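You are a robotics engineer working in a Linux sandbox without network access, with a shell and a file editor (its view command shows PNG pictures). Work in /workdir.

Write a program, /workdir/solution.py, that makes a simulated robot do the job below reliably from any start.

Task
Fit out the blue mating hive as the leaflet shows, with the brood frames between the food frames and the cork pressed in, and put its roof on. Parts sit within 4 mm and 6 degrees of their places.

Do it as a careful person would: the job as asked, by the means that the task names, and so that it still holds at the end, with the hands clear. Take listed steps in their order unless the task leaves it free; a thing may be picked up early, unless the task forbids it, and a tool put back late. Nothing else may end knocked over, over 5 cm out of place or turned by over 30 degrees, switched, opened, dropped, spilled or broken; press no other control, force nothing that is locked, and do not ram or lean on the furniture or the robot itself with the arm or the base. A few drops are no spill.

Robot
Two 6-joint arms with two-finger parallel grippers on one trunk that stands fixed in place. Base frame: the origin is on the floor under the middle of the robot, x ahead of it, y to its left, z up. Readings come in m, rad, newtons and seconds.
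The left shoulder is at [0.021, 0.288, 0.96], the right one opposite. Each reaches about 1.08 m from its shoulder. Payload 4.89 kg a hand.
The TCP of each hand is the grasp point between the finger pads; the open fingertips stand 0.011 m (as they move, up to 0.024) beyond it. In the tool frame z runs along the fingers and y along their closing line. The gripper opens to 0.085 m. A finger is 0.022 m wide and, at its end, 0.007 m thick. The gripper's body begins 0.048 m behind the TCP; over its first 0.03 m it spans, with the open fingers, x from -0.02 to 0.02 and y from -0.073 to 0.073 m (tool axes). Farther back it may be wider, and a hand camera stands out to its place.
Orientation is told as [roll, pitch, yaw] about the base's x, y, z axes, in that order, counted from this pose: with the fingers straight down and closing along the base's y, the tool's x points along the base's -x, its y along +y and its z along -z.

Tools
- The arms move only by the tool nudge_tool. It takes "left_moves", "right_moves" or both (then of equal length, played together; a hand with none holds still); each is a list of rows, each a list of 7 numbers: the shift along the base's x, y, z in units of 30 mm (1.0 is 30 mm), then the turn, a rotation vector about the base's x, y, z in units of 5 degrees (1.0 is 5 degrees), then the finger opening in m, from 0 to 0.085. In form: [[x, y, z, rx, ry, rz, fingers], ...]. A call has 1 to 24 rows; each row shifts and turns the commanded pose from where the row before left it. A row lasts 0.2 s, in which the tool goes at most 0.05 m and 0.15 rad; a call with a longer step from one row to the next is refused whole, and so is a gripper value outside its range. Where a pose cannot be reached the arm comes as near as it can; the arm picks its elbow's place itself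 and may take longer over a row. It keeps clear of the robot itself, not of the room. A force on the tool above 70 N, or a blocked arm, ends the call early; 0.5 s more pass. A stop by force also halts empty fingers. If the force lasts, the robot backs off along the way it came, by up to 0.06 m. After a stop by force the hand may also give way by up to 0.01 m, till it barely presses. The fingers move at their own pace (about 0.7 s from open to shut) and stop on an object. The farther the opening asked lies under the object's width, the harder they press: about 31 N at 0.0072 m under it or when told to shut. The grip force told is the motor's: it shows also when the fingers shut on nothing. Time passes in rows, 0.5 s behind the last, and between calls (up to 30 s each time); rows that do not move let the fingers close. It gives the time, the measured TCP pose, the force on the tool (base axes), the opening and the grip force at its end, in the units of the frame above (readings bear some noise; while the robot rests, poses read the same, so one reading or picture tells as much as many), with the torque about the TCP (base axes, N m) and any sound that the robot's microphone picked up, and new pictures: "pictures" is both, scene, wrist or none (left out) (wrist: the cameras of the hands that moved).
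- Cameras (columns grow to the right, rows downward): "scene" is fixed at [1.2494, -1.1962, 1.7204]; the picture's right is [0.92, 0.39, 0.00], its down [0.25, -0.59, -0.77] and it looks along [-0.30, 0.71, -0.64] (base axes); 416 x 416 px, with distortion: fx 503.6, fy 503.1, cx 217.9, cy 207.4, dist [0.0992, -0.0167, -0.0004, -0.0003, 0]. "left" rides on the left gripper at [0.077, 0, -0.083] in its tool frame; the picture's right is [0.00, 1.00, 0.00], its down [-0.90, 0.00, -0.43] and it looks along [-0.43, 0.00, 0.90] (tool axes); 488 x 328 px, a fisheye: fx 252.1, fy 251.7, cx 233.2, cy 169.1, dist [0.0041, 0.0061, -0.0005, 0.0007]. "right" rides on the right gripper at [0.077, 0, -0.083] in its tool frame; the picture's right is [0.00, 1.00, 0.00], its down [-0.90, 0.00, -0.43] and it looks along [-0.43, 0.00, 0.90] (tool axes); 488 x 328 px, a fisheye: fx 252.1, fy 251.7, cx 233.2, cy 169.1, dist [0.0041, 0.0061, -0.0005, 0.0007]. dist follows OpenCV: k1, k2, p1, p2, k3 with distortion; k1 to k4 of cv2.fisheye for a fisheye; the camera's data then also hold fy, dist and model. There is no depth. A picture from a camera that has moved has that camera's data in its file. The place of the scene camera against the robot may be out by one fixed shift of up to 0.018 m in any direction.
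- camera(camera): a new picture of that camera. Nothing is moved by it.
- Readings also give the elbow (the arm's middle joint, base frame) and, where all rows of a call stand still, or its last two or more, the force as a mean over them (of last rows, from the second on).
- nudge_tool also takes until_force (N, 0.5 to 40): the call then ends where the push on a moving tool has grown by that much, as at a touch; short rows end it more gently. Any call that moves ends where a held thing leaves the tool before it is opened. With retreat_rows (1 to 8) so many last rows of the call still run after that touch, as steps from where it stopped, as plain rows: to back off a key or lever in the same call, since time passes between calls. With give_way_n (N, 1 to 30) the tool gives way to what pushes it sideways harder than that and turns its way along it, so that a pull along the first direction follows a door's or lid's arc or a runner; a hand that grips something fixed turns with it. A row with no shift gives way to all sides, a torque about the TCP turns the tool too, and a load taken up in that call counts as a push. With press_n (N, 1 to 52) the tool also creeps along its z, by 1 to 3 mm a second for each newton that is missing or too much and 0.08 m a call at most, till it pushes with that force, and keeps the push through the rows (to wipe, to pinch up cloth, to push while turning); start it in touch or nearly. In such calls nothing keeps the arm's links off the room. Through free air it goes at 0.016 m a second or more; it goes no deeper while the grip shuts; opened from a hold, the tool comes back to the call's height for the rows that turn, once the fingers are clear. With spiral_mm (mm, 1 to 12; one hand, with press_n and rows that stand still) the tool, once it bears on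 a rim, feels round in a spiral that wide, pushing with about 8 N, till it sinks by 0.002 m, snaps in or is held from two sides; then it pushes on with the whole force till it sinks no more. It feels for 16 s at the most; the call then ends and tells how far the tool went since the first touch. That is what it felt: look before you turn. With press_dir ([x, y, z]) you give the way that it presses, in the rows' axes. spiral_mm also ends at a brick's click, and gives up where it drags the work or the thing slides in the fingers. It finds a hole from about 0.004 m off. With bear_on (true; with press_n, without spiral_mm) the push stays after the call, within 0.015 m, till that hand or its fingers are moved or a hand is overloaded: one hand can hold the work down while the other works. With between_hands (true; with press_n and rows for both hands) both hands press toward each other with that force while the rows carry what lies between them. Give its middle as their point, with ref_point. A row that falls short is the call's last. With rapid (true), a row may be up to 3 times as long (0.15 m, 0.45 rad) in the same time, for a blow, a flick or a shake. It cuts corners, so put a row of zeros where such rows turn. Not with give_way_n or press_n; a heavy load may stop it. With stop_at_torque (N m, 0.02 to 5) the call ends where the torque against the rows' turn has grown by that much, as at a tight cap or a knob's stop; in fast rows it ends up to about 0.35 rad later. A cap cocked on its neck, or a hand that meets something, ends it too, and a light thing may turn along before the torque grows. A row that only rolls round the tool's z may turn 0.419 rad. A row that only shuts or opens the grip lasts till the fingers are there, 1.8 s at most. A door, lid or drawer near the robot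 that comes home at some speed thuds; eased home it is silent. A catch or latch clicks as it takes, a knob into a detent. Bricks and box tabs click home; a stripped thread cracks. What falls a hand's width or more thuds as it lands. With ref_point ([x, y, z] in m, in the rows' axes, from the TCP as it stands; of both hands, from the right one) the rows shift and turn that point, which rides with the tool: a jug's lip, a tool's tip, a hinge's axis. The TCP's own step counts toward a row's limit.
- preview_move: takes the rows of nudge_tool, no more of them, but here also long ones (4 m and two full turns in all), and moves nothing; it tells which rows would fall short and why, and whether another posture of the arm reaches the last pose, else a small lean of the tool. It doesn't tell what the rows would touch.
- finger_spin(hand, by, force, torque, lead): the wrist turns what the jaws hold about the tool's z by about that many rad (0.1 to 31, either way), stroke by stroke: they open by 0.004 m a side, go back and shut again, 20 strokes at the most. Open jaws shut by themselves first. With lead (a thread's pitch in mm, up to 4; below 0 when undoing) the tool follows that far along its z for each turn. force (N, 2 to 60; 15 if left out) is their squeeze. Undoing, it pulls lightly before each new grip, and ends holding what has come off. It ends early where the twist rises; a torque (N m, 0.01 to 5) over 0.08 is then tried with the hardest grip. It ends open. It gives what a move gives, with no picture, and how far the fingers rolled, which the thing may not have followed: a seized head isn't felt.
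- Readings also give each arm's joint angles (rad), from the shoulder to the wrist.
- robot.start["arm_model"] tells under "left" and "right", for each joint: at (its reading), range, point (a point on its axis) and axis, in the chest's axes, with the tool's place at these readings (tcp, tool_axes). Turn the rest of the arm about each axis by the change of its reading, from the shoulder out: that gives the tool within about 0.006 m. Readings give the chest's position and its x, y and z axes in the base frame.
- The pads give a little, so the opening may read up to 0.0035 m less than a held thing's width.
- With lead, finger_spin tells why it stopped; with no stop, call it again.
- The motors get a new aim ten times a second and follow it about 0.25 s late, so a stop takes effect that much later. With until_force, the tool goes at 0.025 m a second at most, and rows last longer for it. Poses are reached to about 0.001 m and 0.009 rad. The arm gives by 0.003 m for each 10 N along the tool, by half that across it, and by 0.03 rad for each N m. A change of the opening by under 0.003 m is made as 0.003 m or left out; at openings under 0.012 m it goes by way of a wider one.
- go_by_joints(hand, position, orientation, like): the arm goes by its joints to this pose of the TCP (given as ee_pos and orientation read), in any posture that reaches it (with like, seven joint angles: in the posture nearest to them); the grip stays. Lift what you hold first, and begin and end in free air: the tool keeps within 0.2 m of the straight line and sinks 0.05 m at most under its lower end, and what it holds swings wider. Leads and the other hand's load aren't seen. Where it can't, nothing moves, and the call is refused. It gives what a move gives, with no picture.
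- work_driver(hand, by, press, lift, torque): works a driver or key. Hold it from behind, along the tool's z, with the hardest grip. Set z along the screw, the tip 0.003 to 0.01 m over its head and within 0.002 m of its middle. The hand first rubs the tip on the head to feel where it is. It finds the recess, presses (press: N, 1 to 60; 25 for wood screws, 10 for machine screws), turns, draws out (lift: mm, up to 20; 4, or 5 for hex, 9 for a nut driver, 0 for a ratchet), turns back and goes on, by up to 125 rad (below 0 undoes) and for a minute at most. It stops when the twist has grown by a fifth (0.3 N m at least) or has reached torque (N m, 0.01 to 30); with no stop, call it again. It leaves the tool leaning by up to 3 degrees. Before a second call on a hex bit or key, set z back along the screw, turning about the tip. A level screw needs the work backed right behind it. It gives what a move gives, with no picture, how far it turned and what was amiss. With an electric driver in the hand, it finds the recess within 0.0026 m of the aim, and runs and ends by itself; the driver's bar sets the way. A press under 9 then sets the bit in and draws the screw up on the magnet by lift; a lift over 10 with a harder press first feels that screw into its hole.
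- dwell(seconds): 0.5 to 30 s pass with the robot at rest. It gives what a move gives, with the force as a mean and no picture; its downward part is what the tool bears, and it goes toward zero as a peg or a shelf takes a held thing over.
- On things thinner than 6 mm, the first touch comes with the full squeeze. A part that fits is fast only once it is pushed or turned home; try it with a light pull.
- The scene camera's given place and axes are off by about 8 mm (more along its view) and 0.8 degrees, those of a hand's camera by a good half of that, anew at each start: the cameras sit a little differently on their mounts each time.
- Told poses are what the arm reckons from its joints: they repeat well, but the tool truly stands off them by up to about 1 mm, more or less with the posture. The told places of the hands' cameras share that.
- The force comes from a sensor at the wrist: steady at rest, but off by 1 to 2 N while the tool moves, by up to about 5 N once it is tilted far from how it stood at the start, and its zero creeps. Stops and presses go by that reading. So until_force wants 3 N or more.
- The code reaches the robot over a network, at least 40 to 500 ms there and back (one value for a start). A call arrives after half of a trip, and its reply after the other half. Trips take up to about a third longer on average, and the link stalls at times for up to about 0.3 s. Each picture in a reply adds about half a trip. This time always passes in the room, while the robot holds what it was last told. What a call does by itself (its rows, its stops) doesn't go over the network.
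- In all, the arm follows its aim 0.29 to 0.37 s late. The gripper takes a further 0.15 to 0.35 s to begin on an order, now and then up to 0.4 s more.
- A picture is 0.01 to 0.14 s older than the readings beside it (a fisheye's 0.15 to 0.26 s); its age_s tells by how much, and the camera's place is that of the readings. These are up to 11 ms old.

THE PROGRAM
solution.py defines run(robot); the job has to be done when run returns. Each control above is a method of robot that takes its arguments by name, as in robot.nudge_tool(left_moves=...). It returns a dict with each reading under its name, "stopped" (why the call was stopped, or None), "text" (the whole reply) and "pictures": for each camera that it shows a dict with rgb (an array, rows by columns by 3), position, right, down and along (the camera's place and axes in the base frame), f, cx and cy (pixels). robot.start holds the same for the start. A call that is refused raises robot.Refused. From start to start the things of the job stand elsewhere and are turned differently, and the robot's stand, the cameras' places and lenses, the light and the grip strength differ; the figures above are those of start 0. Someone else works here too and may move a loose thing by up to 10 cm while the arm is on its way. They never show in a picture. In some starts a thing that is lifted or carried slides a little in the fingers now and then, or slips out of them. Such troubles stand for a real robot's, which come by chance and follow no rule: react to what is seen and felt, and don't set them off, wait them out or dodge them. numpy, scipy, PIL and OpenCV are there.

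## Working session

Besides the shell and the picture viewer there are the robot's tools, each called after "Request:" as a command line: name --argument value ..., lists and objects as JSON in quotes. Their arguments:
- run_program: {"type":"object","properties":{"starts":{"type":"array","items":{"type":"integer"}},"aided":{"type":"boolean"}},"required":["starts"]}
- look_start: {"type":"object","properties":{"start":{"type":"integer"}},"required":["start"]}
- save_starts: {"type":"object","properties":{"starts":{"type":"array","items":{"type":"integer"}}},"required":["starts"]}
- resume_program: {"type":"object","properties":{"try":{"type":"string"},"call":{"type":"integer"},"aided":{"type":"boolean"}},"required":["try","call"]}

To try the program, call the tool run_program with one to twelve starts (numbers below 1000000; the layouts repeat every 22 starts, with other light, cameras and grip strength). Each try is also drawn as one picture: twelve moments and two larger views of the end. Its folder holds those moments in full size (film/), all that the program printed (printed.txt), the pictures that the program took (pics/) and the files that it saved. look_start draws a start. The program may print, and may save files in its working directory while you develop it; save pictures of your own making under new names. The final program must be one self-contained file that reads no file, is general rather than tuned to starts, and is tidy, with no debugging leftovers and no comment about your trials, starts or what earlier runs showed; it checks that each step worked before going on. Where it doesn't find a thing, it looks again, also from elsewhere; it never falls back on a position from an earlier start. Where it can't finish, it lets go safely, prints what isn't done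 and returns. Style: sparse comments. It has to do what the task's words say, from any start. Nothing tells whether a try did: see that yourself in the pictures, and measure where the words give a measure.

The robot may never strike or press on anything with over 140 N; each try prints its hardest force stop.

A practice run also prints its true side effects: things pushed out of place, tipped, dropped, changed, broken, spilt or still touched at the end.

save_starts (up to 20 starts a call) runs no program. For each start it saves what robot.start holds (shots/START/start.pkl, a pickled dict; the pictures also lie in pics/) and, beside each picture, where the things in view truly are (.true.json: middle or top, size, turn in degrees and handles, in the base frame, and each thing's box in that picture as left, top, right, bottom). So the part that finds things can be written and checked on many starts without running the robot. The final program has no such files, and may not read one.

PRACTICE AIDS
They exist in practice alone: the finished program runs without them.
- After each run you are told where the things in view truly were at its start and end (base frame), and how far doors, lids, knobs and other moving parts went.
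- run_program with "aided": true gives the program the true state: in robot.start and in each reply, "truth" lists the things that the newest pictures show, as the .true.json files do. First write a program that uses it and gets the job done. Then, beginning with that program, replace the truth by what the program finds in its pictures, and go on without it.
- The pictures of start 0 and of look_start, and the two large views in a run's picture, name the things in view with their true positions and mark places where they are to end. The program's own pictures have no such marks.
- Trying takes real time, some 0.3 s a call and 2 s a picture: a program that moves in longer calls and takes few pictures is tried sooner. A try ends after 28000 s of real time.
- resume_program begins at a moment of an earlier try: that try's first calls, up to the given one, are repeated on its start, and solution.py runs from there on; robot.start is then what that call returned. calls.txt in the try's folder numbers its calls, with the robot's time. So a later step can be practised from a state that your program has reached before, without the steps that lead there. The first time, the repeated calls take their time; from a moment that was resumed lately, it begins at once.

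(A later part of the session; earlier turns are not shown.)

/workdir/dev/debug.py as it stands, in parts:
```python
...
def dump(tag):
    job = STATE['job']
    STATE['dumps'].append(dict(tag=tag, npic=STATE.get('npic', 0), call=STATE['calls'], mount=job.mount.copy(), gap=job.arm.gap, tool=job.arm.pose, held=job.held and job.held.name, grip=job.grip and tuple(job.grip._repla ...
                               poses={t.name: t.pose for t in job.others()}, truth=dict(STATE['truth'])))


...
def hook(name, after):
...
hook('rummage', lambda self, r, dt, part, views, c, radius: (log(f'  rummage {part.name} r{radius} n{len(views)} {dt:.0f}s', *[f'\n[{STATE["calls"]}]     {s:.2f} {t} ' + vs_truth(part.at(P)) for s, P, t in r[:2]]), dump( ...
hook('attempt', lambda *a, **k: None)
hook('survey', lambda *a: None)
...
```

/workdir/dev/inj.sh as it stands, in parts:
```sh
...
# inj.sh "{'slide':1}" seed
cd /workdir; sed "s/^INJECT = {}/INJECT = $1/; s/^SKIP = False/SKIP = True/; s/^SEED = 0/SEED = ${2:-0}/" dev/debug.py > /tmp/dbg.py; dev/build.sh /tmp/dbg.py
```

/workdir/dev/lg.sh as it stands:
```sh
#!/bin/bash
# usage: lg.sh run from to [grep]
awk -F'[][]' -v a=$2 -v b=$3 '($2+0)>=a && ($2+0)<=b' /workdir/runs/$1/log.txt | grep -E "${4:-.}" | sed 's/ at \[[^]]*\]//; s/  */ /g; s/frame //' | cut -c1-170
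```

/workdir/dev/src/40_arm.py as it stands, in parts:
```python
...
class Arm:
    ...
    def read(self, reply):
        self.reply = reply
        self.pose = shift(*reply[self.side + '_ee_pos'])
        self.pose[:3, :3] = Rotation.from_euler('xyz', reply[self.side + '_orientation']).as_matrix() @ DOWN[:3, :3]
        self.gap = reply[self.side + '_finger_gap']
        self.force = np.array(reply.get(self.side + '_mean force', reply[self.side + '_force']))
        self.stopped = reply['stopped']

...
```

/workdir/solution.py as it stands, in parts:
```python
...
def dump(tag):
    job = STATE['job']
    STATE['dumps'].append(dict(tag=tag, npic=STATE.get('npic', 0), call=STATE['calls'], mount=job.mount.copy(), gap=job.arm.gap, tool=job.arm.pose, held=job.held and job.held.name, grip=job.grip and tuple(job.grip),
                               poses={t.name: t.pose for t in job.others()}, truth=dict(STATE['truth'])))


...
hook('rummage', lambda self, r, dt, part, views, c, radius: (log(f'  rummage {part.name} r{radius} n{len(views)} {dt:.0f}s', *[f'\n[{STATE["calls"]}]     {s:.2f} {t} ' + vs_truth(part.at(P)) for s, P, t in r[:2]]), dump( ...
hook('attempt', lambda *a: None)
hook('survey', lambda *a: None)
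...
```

Request:
run_program --starts '[45,52,54,55,56,58,59,61,62,63,64,65]' --aided true

```text
start 45: the program crashed; ended at 90 s after 23 calls; force stops 0; side effects: none; picture: runs/025_start45/film.png
truly, at the start (base frame, m): hive body middle [0.851, -0.188, 0.809], turned 147.0 degrees; frame feeder middle [0.721, -0.078, 0.813], turned -45.0 degrees; queen excluder middle [0.689, -0.045, 0.811], turned -45.0 degrees; food frame middle [0.581, 0.062, 0.814], turned -45.0 degrees; brood frame middle [0.636, 0.007, 0.814], turned -45.0 degrees; brood frame middle [0.664, -0.02, 0.814], turned -45.0 degrees; food frame middle [0.609, 0.035, 0.814], turned -45.0 degrees; feeder lid middle [0.6, -0.199, 0.764], turned 145.0 degrees; entrance slide middle [0.54, -0.094, 0.786], turned -45.0 degrees; inner cover middle [1.065, -0.603, 0.765], turned -23.0 degrees; queen cell holder middle [0.614, -0.097, 0.769], turned 24.0 degrees; hive roof middle [1.13, -0.45, 0.782], turned -23.0 degrees; vent cork middle [0.509, -0.014, 0.762], turned -45.0 degrees; frame rack middle [0.615, -0.049, 0.795], turned -45.0 degrees
truly, at the end (base frame, m): hive body middle [0.851, -0.188, 0.809], turned 147.0 degrees; frame feeder middle [0.721, -0.078, 0.813], turned -45.0 degrees; queen excluder middle [0.689, -0.045, 0.811], turned -45.0 degrees; food frame middle [0.581, 0.062, 0.814], turned -45.0 degrees; brood frame middle [0.636, 0.007, 0.814], turned -45.0 degrees; brood frame middle [0.664, -0.02, 0.814], turned -45.0 degrees; food frame middle [0.609, 0.035, 0.814], turned -45.0 degrees; feeder lid middle [0.6, -0.199, 0.764], turned 145.0 degrees; entrance slide middle [0.881, -0.142, 0.788], turned 147.0 degrees; inner cover middle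 [1.065, -0.603, 0.765], turned -23.0 degrees; queen cell holder middle [0.614, -0.097, 0.769], turned 24.0 degrees; hive roof middle [1.13, -0.45, 0.782], turned -23.0 degrees; vent cork middle [0.509, -0.014, 0.762], turned -45.0 degrees; leaflet middle [1.087, -0.011, 0.878], turned -62.0 degrees; frame rack middle [0.615, -0.049, 0.795], turned -45.0 degrees
EXC <lambda>() got an unexpected keyword argument 'doubt'
Traceback (most recent call last):
  File "solution.py", line 1607, in run
    pickle.dump(STATE['dumps'], open('dumps.pkl', 'wb'))
    ~~~~~~~~~~~^^^^^^^^^^^^^^^^^^^^^^^^^^^^^^^^^^^^^^^^^
_pickle.PicklingError: Can't pickle <class '<run_path>.Hold'>: import of module '<run_path>' failed

start 52: the program crashed; ended at 2538 s after 341 calls; force stops 2, the hardest at 70 N; side effects: hv gate on the floor; picture: runs/025_start52/film.png
truly, at the start (base frame, m): hive body middle [0.815, -0.343, 0.809], turned -47.0 degrees; frame feeder middle [0.721, -0.148, 0.813], turned -45.0 degrees; queen excluder middle [0.689, -0.116, 0.811], turned -45.0 degrees; food frame middle [0.581, -0.008, 0.814], turned -45.0 degrees; brood frame middle [0.636, -0.064, 0.814], turned -45.0 degrees; brood frame middle [0.664, -0.091, 0.814], turned -45.0 degrees; food frame middle [0.609, -0.036, 0.814], turned -45.0 degrees; feeder lid middle [0.646, -0.246, 0.764], turned -112.0 degrees; entrance slide middle [0.54, -0.165, 0.786], turned -45.0 degrees; inner cover middle [0.995, -0.628, 0.765], turned -49.0 degrees; queen cell holder middle [0.545, -0.253, 0.761], turned -107.0 degrees; hive roof middle [1.079, -0.423, 0.78], turned 42.0 degrees; vent cork middle [0.509, -0.085, 0.762], turned -45.0 degrees; frame rack middle [0.615, -0.12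, 0.795], turned -45.0 degrees
truly, at the end (base frame, m): hive body middle [0.815, -0.343, 0.809], turned -47.0 degrees; frame feeder middle [0.721, -0.148, 0.813], turned -45.0 degrees; queen excluder middle [0.689, -0.116, 0.811], turned -45.0 degrees; food frame middle [0.581, -0.008, 0.814], turned -45.0 degrees; brood frame middle [0.636, -0.064, 0.814], turned -45.0 degrees; brood frame middle [0.664, -0.091, 0.814], turned -45.0 degrees; food frame middle [0.609, -0.036, 0.814], turned -45.0 degrees; feeder lid middle [0.646, -0.246, 0.764], turned -112.0 degrees; entrance slide middle [0.316, -0.493, 0.002], turned -142.0 degrees; inner cover middle [0.995, -0.628, 0.765], turned -49.0 degrees; queen cell holder middle [0.545, -0.253, 0.761], turned -107.0 degrees; hive roof middle [1.079, -0.423, 0.78], turned 42.0 degrees; vent cork middle [0.509, -0.085, 0.762], turned -45.0 degrees; frame rack middle [0.615, -0.12, 0.795], turned -45.0 degrees
Stopped: the entrance slide was not gripped. Not fitted: entrance slide, feeder, feeder lid, queen excluder, first brood frame, second brood frame, first food frame, second food frame, inner cover, queen cell holder, cork, roof.
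Traceback (most recent call last):
  File "solution.py", line 1607, in run
    pickle.dump(STATE['dumps'], open('dumps.pkl', 'wb'))
    ~~~~~~~~~~~^^^^^^^^^^^^^^^^^^^^^^^^^^^^^^^^^^^^^^^^^
_pickle.PicklingError: Can't pickle <class '<run_path>.Hold'>: import of module '<run_path>' failed

start 54: the program crashed; ended at 98 s after 30 calls; force stops 0; side effects: none; picture: runs/025_start54/film.png
truly, at the start (base frame, m): hive body middle [0.882, -0.209, 0.809], turned 34.0 degrees; frame feeder middle [0.721, -0.078, 0.813], turned -45.0 degrees; queen excluder middle [0.689, -0.045, 0.811], turned -45.0 degrees; food frame middle [0.581, 0.062, 0.814], turned -45.0 degrees; brood frame middle [0.636, 0.007, 0.814], turned -45.0 degrees; brood frame middle [0.664, -0.021, 0.814], turned -45.0 degrees; food frame middle [0.609, 0.035, 0.814], turned -45.0 degrees; feeder lid middle [0.581, -0.14, 0.764], turned -41.0 degrees; entrance slide middle [0.54, -0.094, 0.786], turned -45.0 degrees; inner cover middle [0.94, -0.515, 0.765], turned 140.0 degrees; queen cell holder middle [0.458, -0.037, 0.769], turned -49.0 degrees; hive roof middle [1.089, -0.35, 0.78], turned 163.0 degrees; vent cork middle [0.526, -0.011, 0.762], turned 20.0 degrees; frame rack middle [0.615, -0.049, 0.795], turned -45.0 degrees; yellow t-shirt middle [0.902, 0.305, 0.777], its own corners (two of the hem, then the upper outer ends) [[0.881, 0.278, 0.747], [0.912, 0.292, 0.746], [1.005, 0.288, 0.746], [0.815, 0.357, 0.75]], the middle of its top edge [0.915, 0.351, 0.747], 19% lying open
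truly, at the end (base frame, m): hive body middle [0.881, -0.207, 0.809], turned 34.0 degrees; frame feeder middle [0.721, -0.078, 0.813], turned -45.0 degrees; queen excluder middle [0.689, -0.045, 0.811], turned -45.0 degrees; food frame middle [0.581, 0.062, 0.814], turned -45.0 degrees; brood frame middle [0.636, 0.007, 0.814], turned -45.0 degrees; brood frame middle [0.664, -0.021, 0.814], turned -45.0 degrees; food frame middle [0.609, 0.035, 0.814], turned -45.0 degrees; feeder lid middle [0.581, -0.14, 0.764], turned -41.0 degrees; entrance slide middle [0.911, -0.253, 0.788], turned 34.0 degrees; inner cover middle [0.94, -0.515, 0.765], turned 140.0 degrees; queen cell holder middle [0.458, -0.037, 0.769], turned -49.0 degrees; hive roof middle [1.089, -0.35, 0.78], turned 163.0 degrees; vent cork middle [0.526, -0.011, 0.762], turned 20.0 degrees; roof board middle [1.065, -0.48, 0.749], turned -43.0 degrees; leaflet middle [1.082, 0.001, 0.878], turned -48.0 degrees; frame rack middle [0.615, -0.049, 0.795], turned -45.0 degrees
EXC <lambda>() got an unexpected keyword argument 'doubt'
Traceback (most recent call last):
  File "solution.py", line 1607, in run
    pickle.dump(STATE['dumps'], open('dumps.pkl', 'wb'))
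    ~~~~~~~~~~~^^^^^^^^^^^^^^^^^^^^^^^^^^^^^^^^^^^^^^^^^
_pickle.PicklingError: Can't pickle <class '<run_path>.Hold'>: import of module '<run_path>' failed

start 55: the program crashed; ended at 82 s after 23 calls; force stops 0; side effects: none; picture: runs/025_start55/film.png
truly, at the start (base frame, m): hive body middle [0.818, -0.24, 0.809], turned 49.0 degrees; frame feeder middle [0.758, -0.044, 0.813], turned -44.0 degrees; queen excluder middle [0.725, -0.012, 0.811], turned -44.0 degrees; food frame middle [0.616, 0.094, 0.814], turned -44.0 degrees; brood frame middle [0.672, 0.039, 0.814], turned -44.0 degrees; brood frame middle [0.7, 0.012, 0.814], turned -44.0 degrees; food frame middle [0.644, 0.067, 0.814], turned -44.0 degrees; feeder lid middle [0.677, -0.169, 0.764], turned 82.0 degrees; entrance slide middle [0.576, -0.063, 0.786], turned -44.0 degrees; inner cover middle [0.977, -0.45, 0.765], turned -39.0 degrees; queen cell holder middle [0.538, -0.066, 0.769], turned 81.0 degrees; hive roof middle [1.101, -0.347, 0.782], turned -39.0 degrees; vent cork middle [0.545, 0.017, 0.762], turned -44.0 degrees; frame rack middle [0.651, -0.017, 0.795], turned -44.0 degrees
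truly, at the end (base frame, m): hive body middle [0.817, -0.24, 0.809], turned 49.0 degrees; frame feeder middle [0.758, -0.044, 0.813], turned -44.0 degrees; queen excluder middle [0.725, -0.012, 0.811], turned -44.0 degrees; food frame middle [0.616, 0.094, 0.814], turned -44.0 degrees; brood frame middle [0.672, 0.039, 0.814], turned -44.0 degrees; brood frame middle [0.7, 0.012, 0.814], turned -44.0 degrees; food frame middle [0.644, 0.067, 0.814], turned -44.0 degrees; feeder lid middle [0.677, -0.169, 0.764], turned 82.0 degrees; entrance slide middle [0.859, -0.276, 0.788], turned 50.0 degrees; inner cover middle [0.977, -0.45, 0.765], turned -39.0 degrees; queen cell holder middle [0.538, -0.066, 0.769], turned 81.0 degrees; hive roof middle [1.101, -0.347, 0.782], turned -39.0 degrees; vent cork middle [0.545, 0.017, 0.762], turned -44.0 degrees; roof board middle [1.032, -0.381, 0.749], turned -39.0 degrees; frame rack middle [0.651, -0.017, 0.795], turned -44.0 degrees; leaflet middle [1.118, 0.02, 0.878], turned -52.0 degrees
EXC <lambda>() got an unexpected keyword argument 'doubt'
Traceback (most recent call last):
  File "solution.py", line 1607, in run
    pickle.dump(STATE['dumps'], open('dumps.pkl', 'wb'))
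    ~~~~~~~~~~~^^^^^^^^^^^^^^^^^^^^^^^^^^^^^^^^^^^^^^^^^
_pickle.PicklingError: Can't pickle <class '<run_path>.Hold'>: import of module '<run_path>' failed

start 56: the program crashed; ended at 89 s after 25 calls; force stops 0; side effects: none; picture: runs/025_start56/film.png
truly, at the start (base frame, m): hive body middle [0.718, -0.356, 0.809], turned 107.0 degrees; frame feeder middle [0.644, -0.146, 0.813], turned -42.0 degrees; queen excluder middle [0.61, -0.116, 0.811], turned -42.0 degrees; food frame middle [0.496, -0.015, 0.814], turned -42.0 degrees; brood frame middle [0.554, -0.067, 0.814], turned -42.0 degrees; brood frame middle [0.584, -0.092, 0.814], turned -42.0 degrees; food frame middle [0.525, -0.041, 0.814], turned -42.0 degrees; feeder lid middle [0.545, -0.248, 0.764], turned 165.0 degrees; entrance slide middle [0.464, -0.173, 0.786], turned -42.0 degrees; inner cover middle [0.946, -0.628, 0.765], turned -64.0 degrees; queen cell holder middle [0.489, -0.139, 0.769], turned 142.0 degrees; hive roof middle [1.096, -0.555, 0.782], turned -64.0 degrees; vent cork middle [0.429, -0.095, 0.762], turned -42.0 degrees; frame rack middle [0.537, -0.124, 0.795], turned -42.0 degrees
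truly, at the end (base frame, m): hive body middle [0.718, -0.356, 0.809], turned 107.0 degrees; frame feeder middle [0.644, -0.146, 0.813], turned -42.0 degrees; queen excluder middle [0.61, -0.116, 0.811], turned -42.0 degrees; food frame middle [0.496, -0.015, 0.814], turned -42.0 degrees; brood frame middle [0.554, -0.067, 0.814], turned -42.0 degrees; brood frame middle [0.584, -0.092, 0.814], turned -42.0 degrees; food frame middle [0.525, -0.041, 0.814], turned -42.0 degrees; feeder lid middle [0.545, -0.248, 0.764], turned 165.0 degrees; entrance slide middle [0.771, -0.34, 0.788], turned 107.0 degrees; inner cover middle [0.946, -0.628, 0.765], turned -64.0 degrees; queen cell holder middle [0.489, -0.139, 0.769], turned 142.0 degrees; hive roof middle [1.096, -0.555, 0.782], turned -64.0 degrees; vent cork middle [0.429, -0.095, 0.762], turned -42.0 degrees; leaflet middle [1.065, -0.15, 0.878], turned -44.0 degrees; frame rack middle [0.537, -0.124, 0.795], turned -42.0 degrees; roof board middle [1.025, -0.589, 0.749], turned -64.0 degrees
EXC <lambda>() got an unexpected keyword argument 'doubt'
Traceback (most recent call last):
  File "solution.py", line 1607, in run
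    pickle.dump(STATE['dumps'], open('dumps.pkl', 'wb'))
    ~~~~~~~~~~~^^^^^^^^^^^^^^^^^^^^^^^^^^^^^^^^^^^^^^^^^
_pickle.PicklingError: Can't pickle <class '<run_path>.Hold'>: import of module '<run_path>' failed

start 58: the program crashed; ended at 88 s after 23 calls; force stops 0; side effects: none; picture: runs/025_start58/film.png
truly, at the start (base frame, m): hive body middle [0.838, -0.313, 0.809], turned 67.0 degrees; frame feeder middle [0.721, -0.148, 0.813], turned -45.0 degrees; queen excluder middle [0.689, -0.116, 0.811], turned -45.0 degrees; food frame middle [0.581, -0.008, 0.814], turned -45.0 degrees; brood frame middle [0.636, -0.064, 0.814], turned -45.0 degrees; brood frame middle [0.664, -0.091, 0.814], turned -45.0 degrees; food frame middle [0.609, -0.036, 0.814], turned -45.0 degrees; feeder lid middle [0.631, -0.247, 0.764], turned 168.0 degrees; entrance slide middle [0.54, -0.165, 0.786], turned -45.0 degrees; inner cover middle [0.989, -0.638, 0.765], turned -45.0 degrees; queen cell holder middle [0.433, -0.103, 0.753], turned 36.0 degrees; hive roof middle [1.107, -0.522, 0.782], turned -45.0 degrees; vent cork middle [0.509, -0.085, 0.762], turned -45.0 degrees; frame rack middle [0.615, -0.12, 0.795], turned -45.0 degrees
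truly, at the end (base frame, m): hive body middle [0.837, -0.313, 0.809], turned 67.0 degrees; frame feeder middle [0.721, -0.148, 0.813], turned -45.0 degrees; queen excluder middle [0.689, -0.116, 0.811], turned -45.0 degrees; food frame middle [0.581, -0.008, 0.814], turned -45.0 degrees; brood frame middle [0.636, -0.064, 0.814], turned -45.0 degrees; brood frame middle [0.664, -0.091, 0.814], turned -45.0 degrees; food frame middle [0.609, -0.036, 0.814], turned -45.0 degrees; feeder lid middle [0.631, -0.247, 0.764], turned 168.0 degrees; entrance slide middle [0.888, -0.335, 0.788], turned 66.0 degrees; inner cover middle [0.989, -0.638, 0.765], turned -45.0 degrees; queen cell holder middle [0.433, -0.103, 0.753], turned 36.0 degrees; hive roof middle [1.107, -0.522, 0.782], turned -45.0 degrees; vent cork middle [0.509, -0.085, 0.762], turned -45.0 degrees; leaflet middle [1.103, -0.186, 0.878], turned -46.0 degrees; roof board middle [1.052, -0.577, 0.749], turned -45.0 degrees; frame rack middle [0.615, -0.12, 0.795], turned -45.0 degrees
EXC <lambda>() got an unexpected keyword argument 'doubt'
Traceback (most recent call last):
  File "solution.py", line 1607, in run
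    pickle.dump(STATE['dumps'], open('dumps.pkl', 'wb'))
    ~~~~~~~~~~~^^^^^^^^^^^^^^^^^^^^^^^^^^^^^^^^^^^^^^^^^
_pickle.PicklingError: Can't pickle <class '<run_path>.Hold'>: import of module '<run_path>' failed

start 59: the program crashed; ended at 83 s after 22 calls; force stops 0; side effects: none; picture: runs/025_start59/film.png
truly, at the start (base frame, m): hive body middle [0.817, -0.305, 0.809], turned -24.0 degrees; frame feeder middle [0.686, -0.184, 0.813], turned -45.0 degrees; queen excluder middle [0.653, -0.151, 0.811], turned -45.0 degrees; food frame middle [0.546, -0.044, 0.814], turned -45.0 degrees; brood frame middle [0.601, -0.099, 0.814], turned -45.0 degrees; brood frame middle [0.629, -0.126, 0.814], turned -45.0 degrees; food frame middle [0.573, -0.071, 0.814], turned -45.0 degrees; feeder lid middle [0.512, -0.29, 0.762], turned -39.0 degrees; entrance slide middle [0.504, -0.2, 0.786], turned -45.0 degrees; inner cover middle [0.889, -0.618, 0.765], turned -51.0 degrees; queen cell holder middle [0.422, -0.083, 0.761], turned -87.0 degrees; hive roof middle [1.018, -0.514, 0.782], turned -51.0 degrees; vent cork middle [0.474, -0.12, 0.762], turned -45.0 degrees; frame rack middle [0.58, -0.155, 0.795], turned -45.0 degrees
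truly, at the end (base frame, m): hive body middle [0.817, -0.305, 0.809], turned -24.0 degrees; frame feeder middle [0.686, -0.184, 0.813], turned -45.0 degrees; queen excluder middle [0.653, -0.151, 0.811], turned -45.0 degrees; food frame middle [0.546, -0.044, 0.814], turned -45.0 degrees; brood frame middle [0.601, -0.099, 0.814], turned -45.0 degrees; brood frame middle [0.629, -0.126, 0.814], turned -45.0 degrees; food frame middle [0.573, -0.071, 0.814], turned -45.0 degrees; feeder lid middle [0.512, -0.29, 0.762], turned -39.0 degrees; entrance slide middle [0.794, -0.355, 0.788], turned -24.0 degrees; inner cover middle [0.889, -0.618, 0.765], turned -51.0 degrees; queen cell holder middle [0.422, -0.083, 0.761], turned -87.0 degrees; hive roof middle [1.018, -0.514, 0.782], turned -51.0 degrees; vent cork middle [0.474, -0.12, 0.762], turned -45.0 degrees; roof board middle [0.958, -0.563, 0.749], turned -51.0 degrees; frame rack middle [0.58, -0.155, 0.795], turned -45.0 degrees; leaflet middle [1.082, -0.167, 0.878], turned -50.0 degrees
EXC <lambda>() got an unexpected keyword argument 'doubt'
Traceback (most recent call last):
  File "solution.py", line 1607, in run
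    pickle.dump(STATE['dumps'], open('dumps.pkl', 'wb'))
    ~~~~~~~~~~~^^^^^^^^^^^^^^^^^^^^^^^^^^^^^^^^^^^^^^^^^
_pickle.PicklingError: Can't pickle <class '<run_path>.Hold'>: import of module '<run_path>' failed

start 61: the program crashed; ended at 82 s after 25 calls; force stops 0; side effects: none; picture: runs/025_start61/film.png
truly, at the start (base frame, m): hive body middle [0.747, -0.303, 0.809], turned 31.0 degrees; frame feeder middle [0.686, -0.113, 0.813], turned -45.0 degrees; queen excluder middle [0.653, -0.081, 0.811], turned -45.0 degrees; food frame middle [0.546, 0.027, 0.814], turned -45.0 degrees; brood frame middle [0.601, -0.028, 0.814], turned -45.0 degrees; brood frame middle [0.629, -0.056, 0.814], turned -45.0 degrees; food frame middle [0.573, -0.001, 0.814], turned -45.0 degrees; feeder lid middle [0.515, -0.215, 0.763], turned -53.0 degrees; entrance slide middle [0.504, -0.129, 0.786], turned -45.0 degrees; inner cover middle [0.882, -0.564, 0.765], turned 136.0 degrees; queen cell holder middle [0.693, 0.014, 0.761], turned -128.0 degrees; hive roof middle [1.04, -0.441, 0.782], turned -46.0 degrees; vent cork middle [0.474, -0.049, 0.762], turned -45.0 degrees; frame rack middle [0.58, -0.085, 0.795], turned -45.0 degrees
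truly, at the end (base frame, m): hive body middle [0.745, -0.301, 0.809], turned 32.0 degrees; frame feeder middle [0.686, -0.113, 0.813], turned -45.0 degrees; queen excluder middle [0.653, -0.081, 0.811], turned -45.0 degrees; food frame middle [0.546, 0.027, 0.814], turned -45.0 degrees; brood frame middle [0.601, -0.028, 0.814], turned -45.0 degrees; brood frame middle [0.629, -0.056, 0.814], turned -45.0 degrees; food frame middle [0.573, -0.001, 0.814], turned -45.0 degrees; feeder lid middle [0.515, -0.215, 0.763], turned -53.0 degrees; entrance slide middle [0.775, -0.348, 0.788], turned 32.0 degrees; inner cover middle [0.882, -0.564, 0.765], turned 136.0 degrees; queen cell holder middle [0.693, 0.014, 0.761], turned -128.0 degrees; hive roof middle [1.04, -0.441, 0.782], turned -46.0 degrees; vent cork middle [0.474, -0.049, 0.762], turned -45.0 degrees; roof board middle [0.984, -0.495, 0.749], turned -46.0 degrees; frame rack middle [0.58, -0.085, 0.795], turned -45.0 degrees; leaflet middle [1.051, -0.104, 0.878], turned -60.0 degrees
EXC <lambda>() got an unexpected keyword argument 'doubt'
Traceback (most recent call last):
  File "solution.py", line 1607, in run
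    pickle.dump(STATE['dumps'], open('dumps.pkl', 'wb'))
    ~~~~~~~~~~~^^^^^^^^^^^^^^^^^^^^^^^^^^^^^^^^^^^^^^^^^
_pickle.PicklingError: Can't pickle <class '<run_path>.Hold'>: import of module '<run_path>' failed

start 62: the program crashed; ended at 1820 s after 269 calls; force stops 0; side effects: none; picture: runs/025_start62/film.png
truly, at the start (base frame, m): hive body middle [0.803, -0.426, 0.809], turned -26.0 degrees; frame feeder middle [0.721, -0.219, 0.813], turned -45.0 degrees; queen excluder middle [0.689, -0.187, 0.811], turned -45.0 degrees; food frame middle [0.581, -0.079, 0.814], turned -45.0 degrees; brood frame middle [0.636, -0.134, 0.814], turned -45.0 degrees; brood frame middle [0.664, -0.162, 0.814], turned -45.0 degrees; food frame middle [0.609, -0.107, 0.814], turned -45.0 degrees; feeder lid middle [0.6, -0.334, 0.764], turned 117.0 degrees; entrance slide middle [0.54, -0.235, 0.786], turned -45.0 degrees; inner cover middle [0.967, -0.671, 0.765], turned -41.0 degrees; queen cell holder middle [0.66, -0.025, 0.761], turned 102.0 degrees; hive roof middle [1.075, -0.546, 0.782], turned -41.0 degrees; vent cork middle [0.509, -0.136, 0.762], turned 150.0 degrees; frame rack middle [0.615, -0.191, 0.795], turned -45.0 degrees
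truly, at the end (base frame, m): hive body middle [0.803, -0.426, 0.809], turned -26.0 degrees; frame feeder middle [0.721, -0.219, 0.813], turned -45.0 degrees; queen excluder middle [0.689, -0.187, 0.811], turned -45.0 degrees; food frame middle [0.581, -0.079, 0.814], turned -45.0 degrees; brood frame middle [0.636, -0.134, 0.814], turned -45.0 degrees; brood frame middle [0.664, -0.162, 0.814], turned -45.0 degrees; food frame middle [0.609, -0.107, 0.814], turned -45.0 degrees; feeder lid middle [0.6, -0.334, 0.764], turned 117.0 degrees; entrance slide middle [0.745, -0.542, 0.747], turned -39.0 degrees; inner cover middle [0.967, -0.671, 0.765], turned -41.0 degrees; queen cell holder middle [0.66, -0.025, 0.761], turned 102.0 degrees; hive roof middle [1.075, -0.546, 0.782], turned -41.0 degrees; vent cork middle [0.509, -0.136, 0.762], turned 150.0 degrees; frame rack middle [0.615, -0.191, 0.795], turned -45.0 degrees
Stopped: the entrance slide was not gripped. Not fitted: entrance slide, feeder, feeder lid, queen excluder, first brood frame, second brood frame, first food frame, second food frame, inner cover, queen cell holder, cork, roof.
Traceback (most recent call last):
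  File "solution.py", line 1607, in run
    pickle.dump(STATE['dumps'], open('dumps.pkl', 'wb'))
    ~~~~~~~~~~~^^^^^^^^^^^^^^^^^^^^^^^^^^^^^^^^^^^^^^^^^
_pickle.PicklingError: Can't pickle <class '<run_path>.Hold'>: import of module '<run_path>' failed

start 63: the program crashed; ended at 82 s after 22 calls; force stops 0; side effects: none; picture: runs/025_start63/film.png
truly, at the start (base frame, m): hive body middle [0.82, -0.333, 0.809], turned 33.0 degrees; frame feeder middle [0.719, -0.166, 0.813], turned -45.0 degrees; queen excluder middle [0.687, -0.133, 0.811], turned -45.0 degrees; food frame middle [0.58, -0.025, 0.814], turned -45.0 degrees; brood frame middle [0.635, -0.08, 0.814], turned -45.0 degrees; brood frame middle [0.662, -0.108, 0.814], turned -45.0 degrees; food frame middle [0.607, -0.052, 0.814], turned -45.0 degrees; feeder lid middle [0.603, -0.298, 0.764], turned -86.0 degrees; entrance slide middle [0.537, -0.181, 0.786], turned -45.0 degrees; inner cover middle [0.95, -0.583, 0.765], turned -47.0 degrees; queen cell holder middle [0.785, -0.091, 0.761], turned -107.0 degrees; hive roof middle [1.084, -0.481, 0.782], turned -41.0 degrees; vent cork middle [0.502, -0.112, 0.762], turned 93.0 degrees; frame rack middle [0.613, -0.137, 0.795], turned -45.0 degrees
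truly, at the end (base frame, m): hive body middle [0.82, -0.333, 0.809], turned 33.0 degrees; frame feeder middle [0.719, -0.166, 0.813], turned -45.0 degrees; queen excluder middle [0.687, -0.133, 0.811], turned -45.0 degrees; food frame middle [0.58, -0.025, 0.814], turned -45.0 degrees; brood frame middle [0.635, -0.08, 0.814], turned -45.0 degrees; brood frame middle [0.662, -0.108, 0.814], turned -45.0 degrees; food frame middle [0.607, -0.052, 0.814], turned -45.0 degrees; feeder lid middle [0.603, -0.298, 0.764], turned -86.0 degrees; entrance slide middle [0.851, -0.38, 0.788], turned 33.0 degrees; inner cover middle [0.95, -0.583, 0.765], turned -47.0 degrees; queen cell holder middle [0.785, -0.091, 0.761], turned -107.0 degrees; hive roof middle [1.084, -0.481, 0.782], turned -41.0 degrees; vent cork middle [0.502, -0.112, 0.762], turned 93.0 degrees; roof board middle [1.033, -0.539, 0.749], turned -41.0 degrees; leaflet middle [1.084, -0.149, 0.878], turned -57.0 degrees; frame rack middle [0.613, -0.137, 0.795], turned -45.0 degrees
EXC <lambda>() got an unexpected keyword argument 'doubt'
Traceback (most recent call last):
  File "solution.py", line 1607, in run
    pickle.dump(STATE['dumps'], open('dumps.pkl', 'wb'))
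    ~~~~~~~~~~~^^^^^^^^^^^^^^^^^^^^^^^^^^^^^^^^^^^^^^^^^
_pickle.PicklingError: Can't pickle <class '<run_path>.Hold'>: import of module '<run_path>' failed

start 64: the program crashed; ended at 89 s after 24 calls; force stops 0; side effects: none; picture: runs/025_start64/film.png
truly, at the start (base frame, m): hive body middle [0.81, -0.406, 0.809], turned 27.0 degrees; frame feeder middle [0.681, -0.19, 0.813], turned -43.0 degrees; queen excluder middle [0.647, -0.158, 0.811], turned -43.0 degrees; food frame middle [0.536, -0.055, 0.814], turned -43.0 degrees; brood frame middle [0.593, -0.108, 0.814], turned -43.0 degrees; brood frame middle [0.622, -0.134, 0.814], turned -43.0 degrees; food frame middle [0.565, -0.081, 0.814], turned -43.0 degrees; feeder lid middle [0.6, -0.27, 0.764], turned 138.0 degrees; entrance slide middle [0.5, -0.212, 0.786], turned -43.0 degrees; inner cover middle [0.932, -0.643, 0.765], turned 132.0 degrees; queen cell holder middle [0.562, -0.216, 0.769], turned 61.0 degrees; hive roof middle [1.093, -0.55, 0.782], turned -57.0 degrees; vent cork middle [0.467, -0.133, 0.762], turned -43.0 degrees; frame rack middle [0.574, -0.165, 0.795], turned -43.0 degrees
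truly, at the end (base frame, m): hive body middle [0.809, -0.405, 0.809], turned 28.0 degrees; frame feeder middle [0.681, -0.19, 0.813], turned -43.0 degrees; queen excluder middle [0.647, -0.158, 0.811], turned -43.0 degrees; food frame middle [0.536, -0.055, 0.814], turned -43.0 degrees; brood frame middle [0.593, -0.108, 0.814], turned -43.0 degrees; brood frame middle [0.622, -0.134, 0.814], turned -43.0 degrees; food frame middle [0.565, -0.081, 0.814], turned -43.0 degrees; feeder lid middle [0.6, -0.27, 0.764], turned 138.0 degrees; entrance slide middle [0.836, -0.454, 0.788], turned 27.0 degrees; inner cover middle [0.932, -0.643, 0.765], turned 132.0 degrees; queen cell holder middle [0.562, -0.216, 0.769], turned 61.0 degrees; hive roof middle [1.093, -0.55, 0.782], turned -57.0 degrees; vent cork middle [0.467, -0.133, 0.762], turned -43.0 degrees; roof board middle [1.028, -0.593, 0.749], turned -57.0 degrees; leaflet middle [1.041, -0.111, 0.878], turned -52.0 degrees; frame rack middle [0.574, -0.165, 0.795], turned -43.0 degrees
EXC <lambda>() got an unexpected keyword argument 'doubt'
Traceback (most recent call last):
  File "solution.py", line 1607, in run
    pickle.dump(STATE['dumps'], open('dumps.pkl', 'wb'))
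    ~~~~~~~~~~~^^^^^^^^^^^^^^^^^^^^^^^^^^^^^^^^^^^^^^^^^
_pickle.PicklingError: Can't pickle <class '<run_path>.Hold'>: import of module '<run_path>' failed

start 65: the program crashed; ended at 82 s after 23 calls; force stops 0; side effects: none; picture: runs/025_start65/film.png
truly, at the start (base frame, m): hive body middle [0.846, -0.29, 0.809], turned 29.0 degrees; frame feeder middle [0.675, -0.11, 0.813], turned -42.0 degrees; queen excluder middle [0.641, -0.08, 0.811], turned -42.0 degrees; food frame middle [0.527, 0.022, 0.814], turned -42.0 degrees; brood frame middle [0.586, -0.03, 0.814], turned -42.0 degrees; brood frame middle [0.615, -0.056, 0.814], turned -42.0 degrees; food frame middle [0.556, -0.004, 0.814], turned -42.0 degrees; feeder lid middle [0.569, -0.181, 0.764], turned -38.0 degrees; entrance slide middle [0.494, -0.137, 0.786], turned -42.0 degrees; inner cover middle [0.938, -0.594, 0.765], turned -51.0 degrees; queen cell holder middle [0.666, 0.038, 0.761], turned -143.0 degrees; hive roof middle [1.059, -0.465, 0.782], turned -53.0 degrees; vent cork middle [0.46, -0.058, 0.762], turned -42.0 degrees; frame rack middle [0.567, -0.088, 0.795], turned -42.0 degrees
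truly, at the end (base frame, m): hive body middle [0.846, -0.29, 0.809], turned 29.0 degrees; frame feeder middle [0.675, -0.11, 0.813], turned -42.0 degrees; queen excluder middle [0.641, -0.08, 0.811], turned -42.0 degrees; food frame middle [0.527, 0.022, 0.814], turned -42.0 degrees; brood frame middle [0.586, -0.03, 0.814], turned -42.0 degrees; brood frame middle [0.615, -0.056, 0.814], turned -42.0 degrees; food frame middle [0.556, -0.004, 0.814], turned -42.0 degrees; feeder lid middle [0.569, -0.181, 0.764], turned -38.0 degrees; entrance slide middle [0.873, -0.339, 0.788], turned 29.0 degrees; inner cover middle [0.938, -0.594, 0.765], turned -51.0 degrees; queen cell holder middle [0.666, 0.038, 0.761], turned -143.0 degrees; hive roof middle [1.059, -0.465, 0.782], turned -53.0 degrees; vent cork middle [0.46, -0.058, 0.762], turned -42.0 degrees; roof board middle [1.007, -0.539, 0.749], turned -51.0 degrees; leaflet middle [1.121, -0.111, 0.878], turned -32.0 degrees; frame rack middle [0.567, -0.088, 0.795], turned -42.0 degrees
EXC <lambda>() got an unexpected keyword argument 'doubt'
Traceback (most recent call last):
  File "solution.py", line 1607, in run
    pickle.dump(STATE['dumps'], open('dumps.pkl', 'wb'))
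    ~~~~~~~~~~~^^^^^^^^^^^^^^^^^^^^^^^^^^^^^^^^^^^^^^^^^
_pickle.PicklingError: Can't pickle <class '<run_path>.Hold'>: import of module '<run_path>' failed
```

```bash
cd /workdir && python3 - <<'E'
s=open('dev/debug.py').read()
s=s.replace("hook('attempt', lambda *a: None)","hook('attempt', lambda *a, **k: None)").replace("grip=job.grip and tuple(job.grip)","grip=job.grip and tuple(job.grip._replace(kind=None))")
open('dev/debug.py','w').write(s)
E
dev/lg.sh 025_start52 6 30 | grep -v 'match [^eh]' | cut -c1-150; echo; dev/lg.sh 025_start62 6 30 | grep -v 'match [^eh]'| cut -c1-150; python3 dev/sum.py 025_start[56]2 | cut -c1-1200
```

```text
[6] match entrance slide True score 0.45 yaw -45.0 tilt 0.1 | err [-0.3 0.2 0.5] dyaw 0.0 truetilt 0
[7] match entrance slide True score 0.48 yaw -45.4 tilt 0.4 | err [-1. 1.1 0.5] dyaw -0.4 truetilt 0
[7] plan entrance slide w 28 grasp yaw 90 lean 0 tip [ 0. -7. 53.] seat yaw 0 0.1s
[7] plan entrance slide w 28 grasp yaw 90 lean 0 tip [ 0. -7. 53.] seat yaw 0 0.0s
[8] match entrance slide True score 0.56 yaw -44.8 tilt 0.2 | err [-0.1 1.2 0.7] dyaw 0.2 truetilt 0
[8] match entrance slide True score 0.52 yaw -45.1 tilt 0.3 | err [-0.3 1.1 0.7] dyaw -0.1 truetilt 0
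[13] fetched entrance slide True gap 28.1
[14] hold score 0.39 gap 28.1 slip [0.8 0.6 0.4] [ 0.2 0.5 -0.1] 0.3s yaw -47.1 tilt 3.5 | err [-0.7 0.6 0.9] dyaw -0.1 truetilt 4
[14] match hive True score 0.55 yaw -47.3 tilt 0.1 | err [ 0.3 1. -0.4] dyaw -0.3 truetilt 0
[17] hold score 0.65 gap 28.1 slip [3.6 0.3 8.7] [ 0.1 -32. -0.1] 11.4s yaw -47.1 tilt 37.3 | err [13.7 13.6 4.5] dyaw -0.1 truetilt 5
[17] match hive True score 0.51 yaw -47.2 tilt 0.0 | err [0.1 0.9 0.1] dyaw -0.2 truetilt 0
[19] lower stopped False part-seat [-0.5 1.2 24.1] force [ 0. -0.4 0.7]
[22] match hive True score 0.47 yaw -47.3 tilt 0.0 | err [ 0.3 1.1 -0.1] dyaw -0.3 truetilt 0
[22] match entrance slide False score 0.06 yaw -47.2 tilt 13.4 | err [ 7.3 45.4 59.1] dyaw -88.2 truetilt 90
[23] match hive True score 0.54 yaw -47.3 tilt 0.1 | err [-0. 1.1 -0.1] dyaw -0.3 truetilt 0
[23] match entrance slide False score 0.09 yaw -47.2 tilt 13.3 | err [ 7. 45.4 59.1] dyaw -88.2 truetilt 90
[24] match hive True score 0.56 yaw -47.3 tilt 0.1 | err [0.1 1.1 0. ] dyaw -0.3 truetilt 0
[24] match entrance slide False score 0.09 yaw -47.2 tilt 13.3 | err [ 7.2 45.4 59.4] dyaw -88.2 truetilt 90
[24] NOT SEATED entrance slide 26.9 [-0.5 1.2 24.1]
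[24] attempt TROUBLE the entrance slide does not sit right
[26] match hive True score 0.54 yaw -47.2 tilt 0.1 | err [0. 0.4 0.1] dyaw -0.2 truetilt 0
[27] match entrance slide False score 0.07 yaw -47.1 tilt 13.3 | err [ 7.1 44.7 59.4] dyaw -88.1 truetilt 90

[6] mount [ 2.5 6.2 -2. -0. 0.8 0.2] yaw -26.0 tilt 0.0 | err [-0.6 -0.9 -0.2] dyaw -0.0 truetilt 0
[7] match entrance slide True score 0.55 yaw -44.7 tilt 0.2 | err [-0.7 -1.5 0.3] dyaw 0.3 truetilt 0
[8] match entrance slide True score 0.52 yaw -45.5 tilt 0.3 | err [-0.4 -1.3 -0.4] dyaw -0.5 truetilt 0
[8] plan entrance slide w 28 grasp yaw 90 lean 0 tip [ 0. -7. 53.] seat yaw 0 0.2s
[8] plan entrance slide w 28 grasp yaw 90 lean 0 tip [ 0. -7. 53.] seat yaw 0 0.0s
[9] match entrance slide True score 0.51 yaw -45.0 tilt 0.1 | err [-0.1 -1.3 -0.2] dyaw 0.0 truetilt 0
[9] match entrance slide True score 0.51 yaw -45.1 tilt 0.1 | err [-0.1 -1.3 -0.3] dyaw -0.1 truetilt 0
[14] fetched entrance slide True gap 28.1
[15] hold score 0.45 gap 28.1 slip [-0.6 -1. -0.5] [-0.4 0.5 0. ] 0.4s yaw -26.2 tilt 3.7 | err [ 0. -0.6 -0.2] dyaw -0.2 truetilt 4
[15] match hive True score 0.57 yaw -26.0 tilt 0.1 | err [-0.1 -0.6 -0.4] dyaw -0.0 truetilt 0
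[18] hold score 0.62 gap 28.1 slip [6.5 0.2 0.1] [ 0. -24. 0.] 10.9s yaw -25.5 tilt 28.6 | err [3.6 8.2 6.8] dyaw 0.5 truetilt 4
[18] match hive True score 0.44 yaw -26.1 tilt 0.0 | err [ 0.3 -0.4 -0.5] dyaw -0.1 truetilt 0
[20] lower stopped False part-seat [-0.3 0.9 24. ] force [ 0.1 0. -0.2]
[23] match hive True score 0.48 yaw -26.2 tilt 0.0 | err [ 0.5 -0.1 -0.3] dyaw -0.2 truetilt 0
[23] match entrance slide False score 0.12 yaw -26.4 tilt 13.1 | err [ 1. 3.2 23.9] dyaw -0.4 truetilt 19
[24] match hive True score 0.47 yaw -26.2 tilt 0.1 | err [ 0.2 -0.1 -0.3] dyaw -0.2 truetilt 0
[24] match entrance slide False score 0.09 yaw -26.4 tilt 13.0 | err [ 0.7 3.2 23.9] dyaw -0.4 truetilt 19
[25] match hive True score 0.51 yaw -26.1 tilt 0.2 | err [ 0.2 -0.2 -0.4] dyaw -0.1 truetilt 0
[25] match entrance slide False score 0.08 yaw -26.4 tilt 12.9 | err [ 0.7 3.1 23.9] dyaw -0.4 truetilt 19
[25] NOT SEATED entrance slide 26.8 [-0.3 0.9 24. ]
[25] attempt TROUBLE the entrance slide does not sit right
[27] match hive True score 0.56 yaw -26.0 tilt 0.2 | err [-0.5 -0.8 -0.3] dyaw -0.0 truetilt 0
[28] match entrance slide False score 0.09 yaw -26.3 tilt 12.9 | err [ 0.2 2.5 24. ] dyaw -0.3 truetilt 19
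025_start52 |ensl 24 NS@24 <<the entrance slide does not sit right@24>> found@37(e1,t90) <<the entrance slide is no longer where it was@39>> found@49(e1,t90) <<it slipped out of the fingers@57>> found@67(e1,t90) drag <<the entrance slide lies out of the way@72>> found@82(e1,t90) noplan drag <<the entrance slide lies out of the way@87>> found@97(e1,t90) noplan drag <<the entrance slide lies out of the way@102>> found@112(e1,t90) |ensl <<it slipped out of the fingers@122>> found@173(e776,t90) <<the entrance slide is no longer where it was@175>> found@222(e765,t90) noplan noplan <<the entrance slide is no longer where it was@224>> found@272(e786,t90) noplan noplan <<the entrance slide was not gripped@278>> found@288(e788,t90) noplan noplan <<the entrance slide is no longer where it was@289>> found@333(e786,t90) noplan noplan <<the entrance slide was not gripped@340>> <<<the entrance slide was not gripped@340>>> FAILED
025_start62 |ensl 24 NS@25 <<the entrance slide does not sit right@25>> found@75(e2,t19) |ensl 24 NS@95 <<the entrance slide does not sit right@95>> found@106(e2,t90) noplan noplan <<the fingers met something at the entrance slide@110>> found@120(e2,t90) noplan noplan <<the fingers met something at the entrance slide@124>> found@135(e2,t90) noplan noplan <<the entrance slide was not gripped@143>> found@153(e1,t90) noplan noplan <<the fingers met something at the entrance slide@157>> found@167(e1,t90) noplan noplan <<the entrance slide was not gripped@175>> found@186(e1,t90) noplan noplan <<the entrance slide was not gripped@194>> found@204(e1,t90) noplan noplan <<the entrance slide was not gripped@212>> found@223(e1,t90) noplan noplan <<the entrance slide was not gripped@231>> found@241(e1,t90) noplan noplan <<the entrance slide was not gripped@249>> found@260(e1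,t90) noplan noplan <<the entrance slide was not gripped@268>> <<<the entrance slide was not gripped@268>>> FAILED
```

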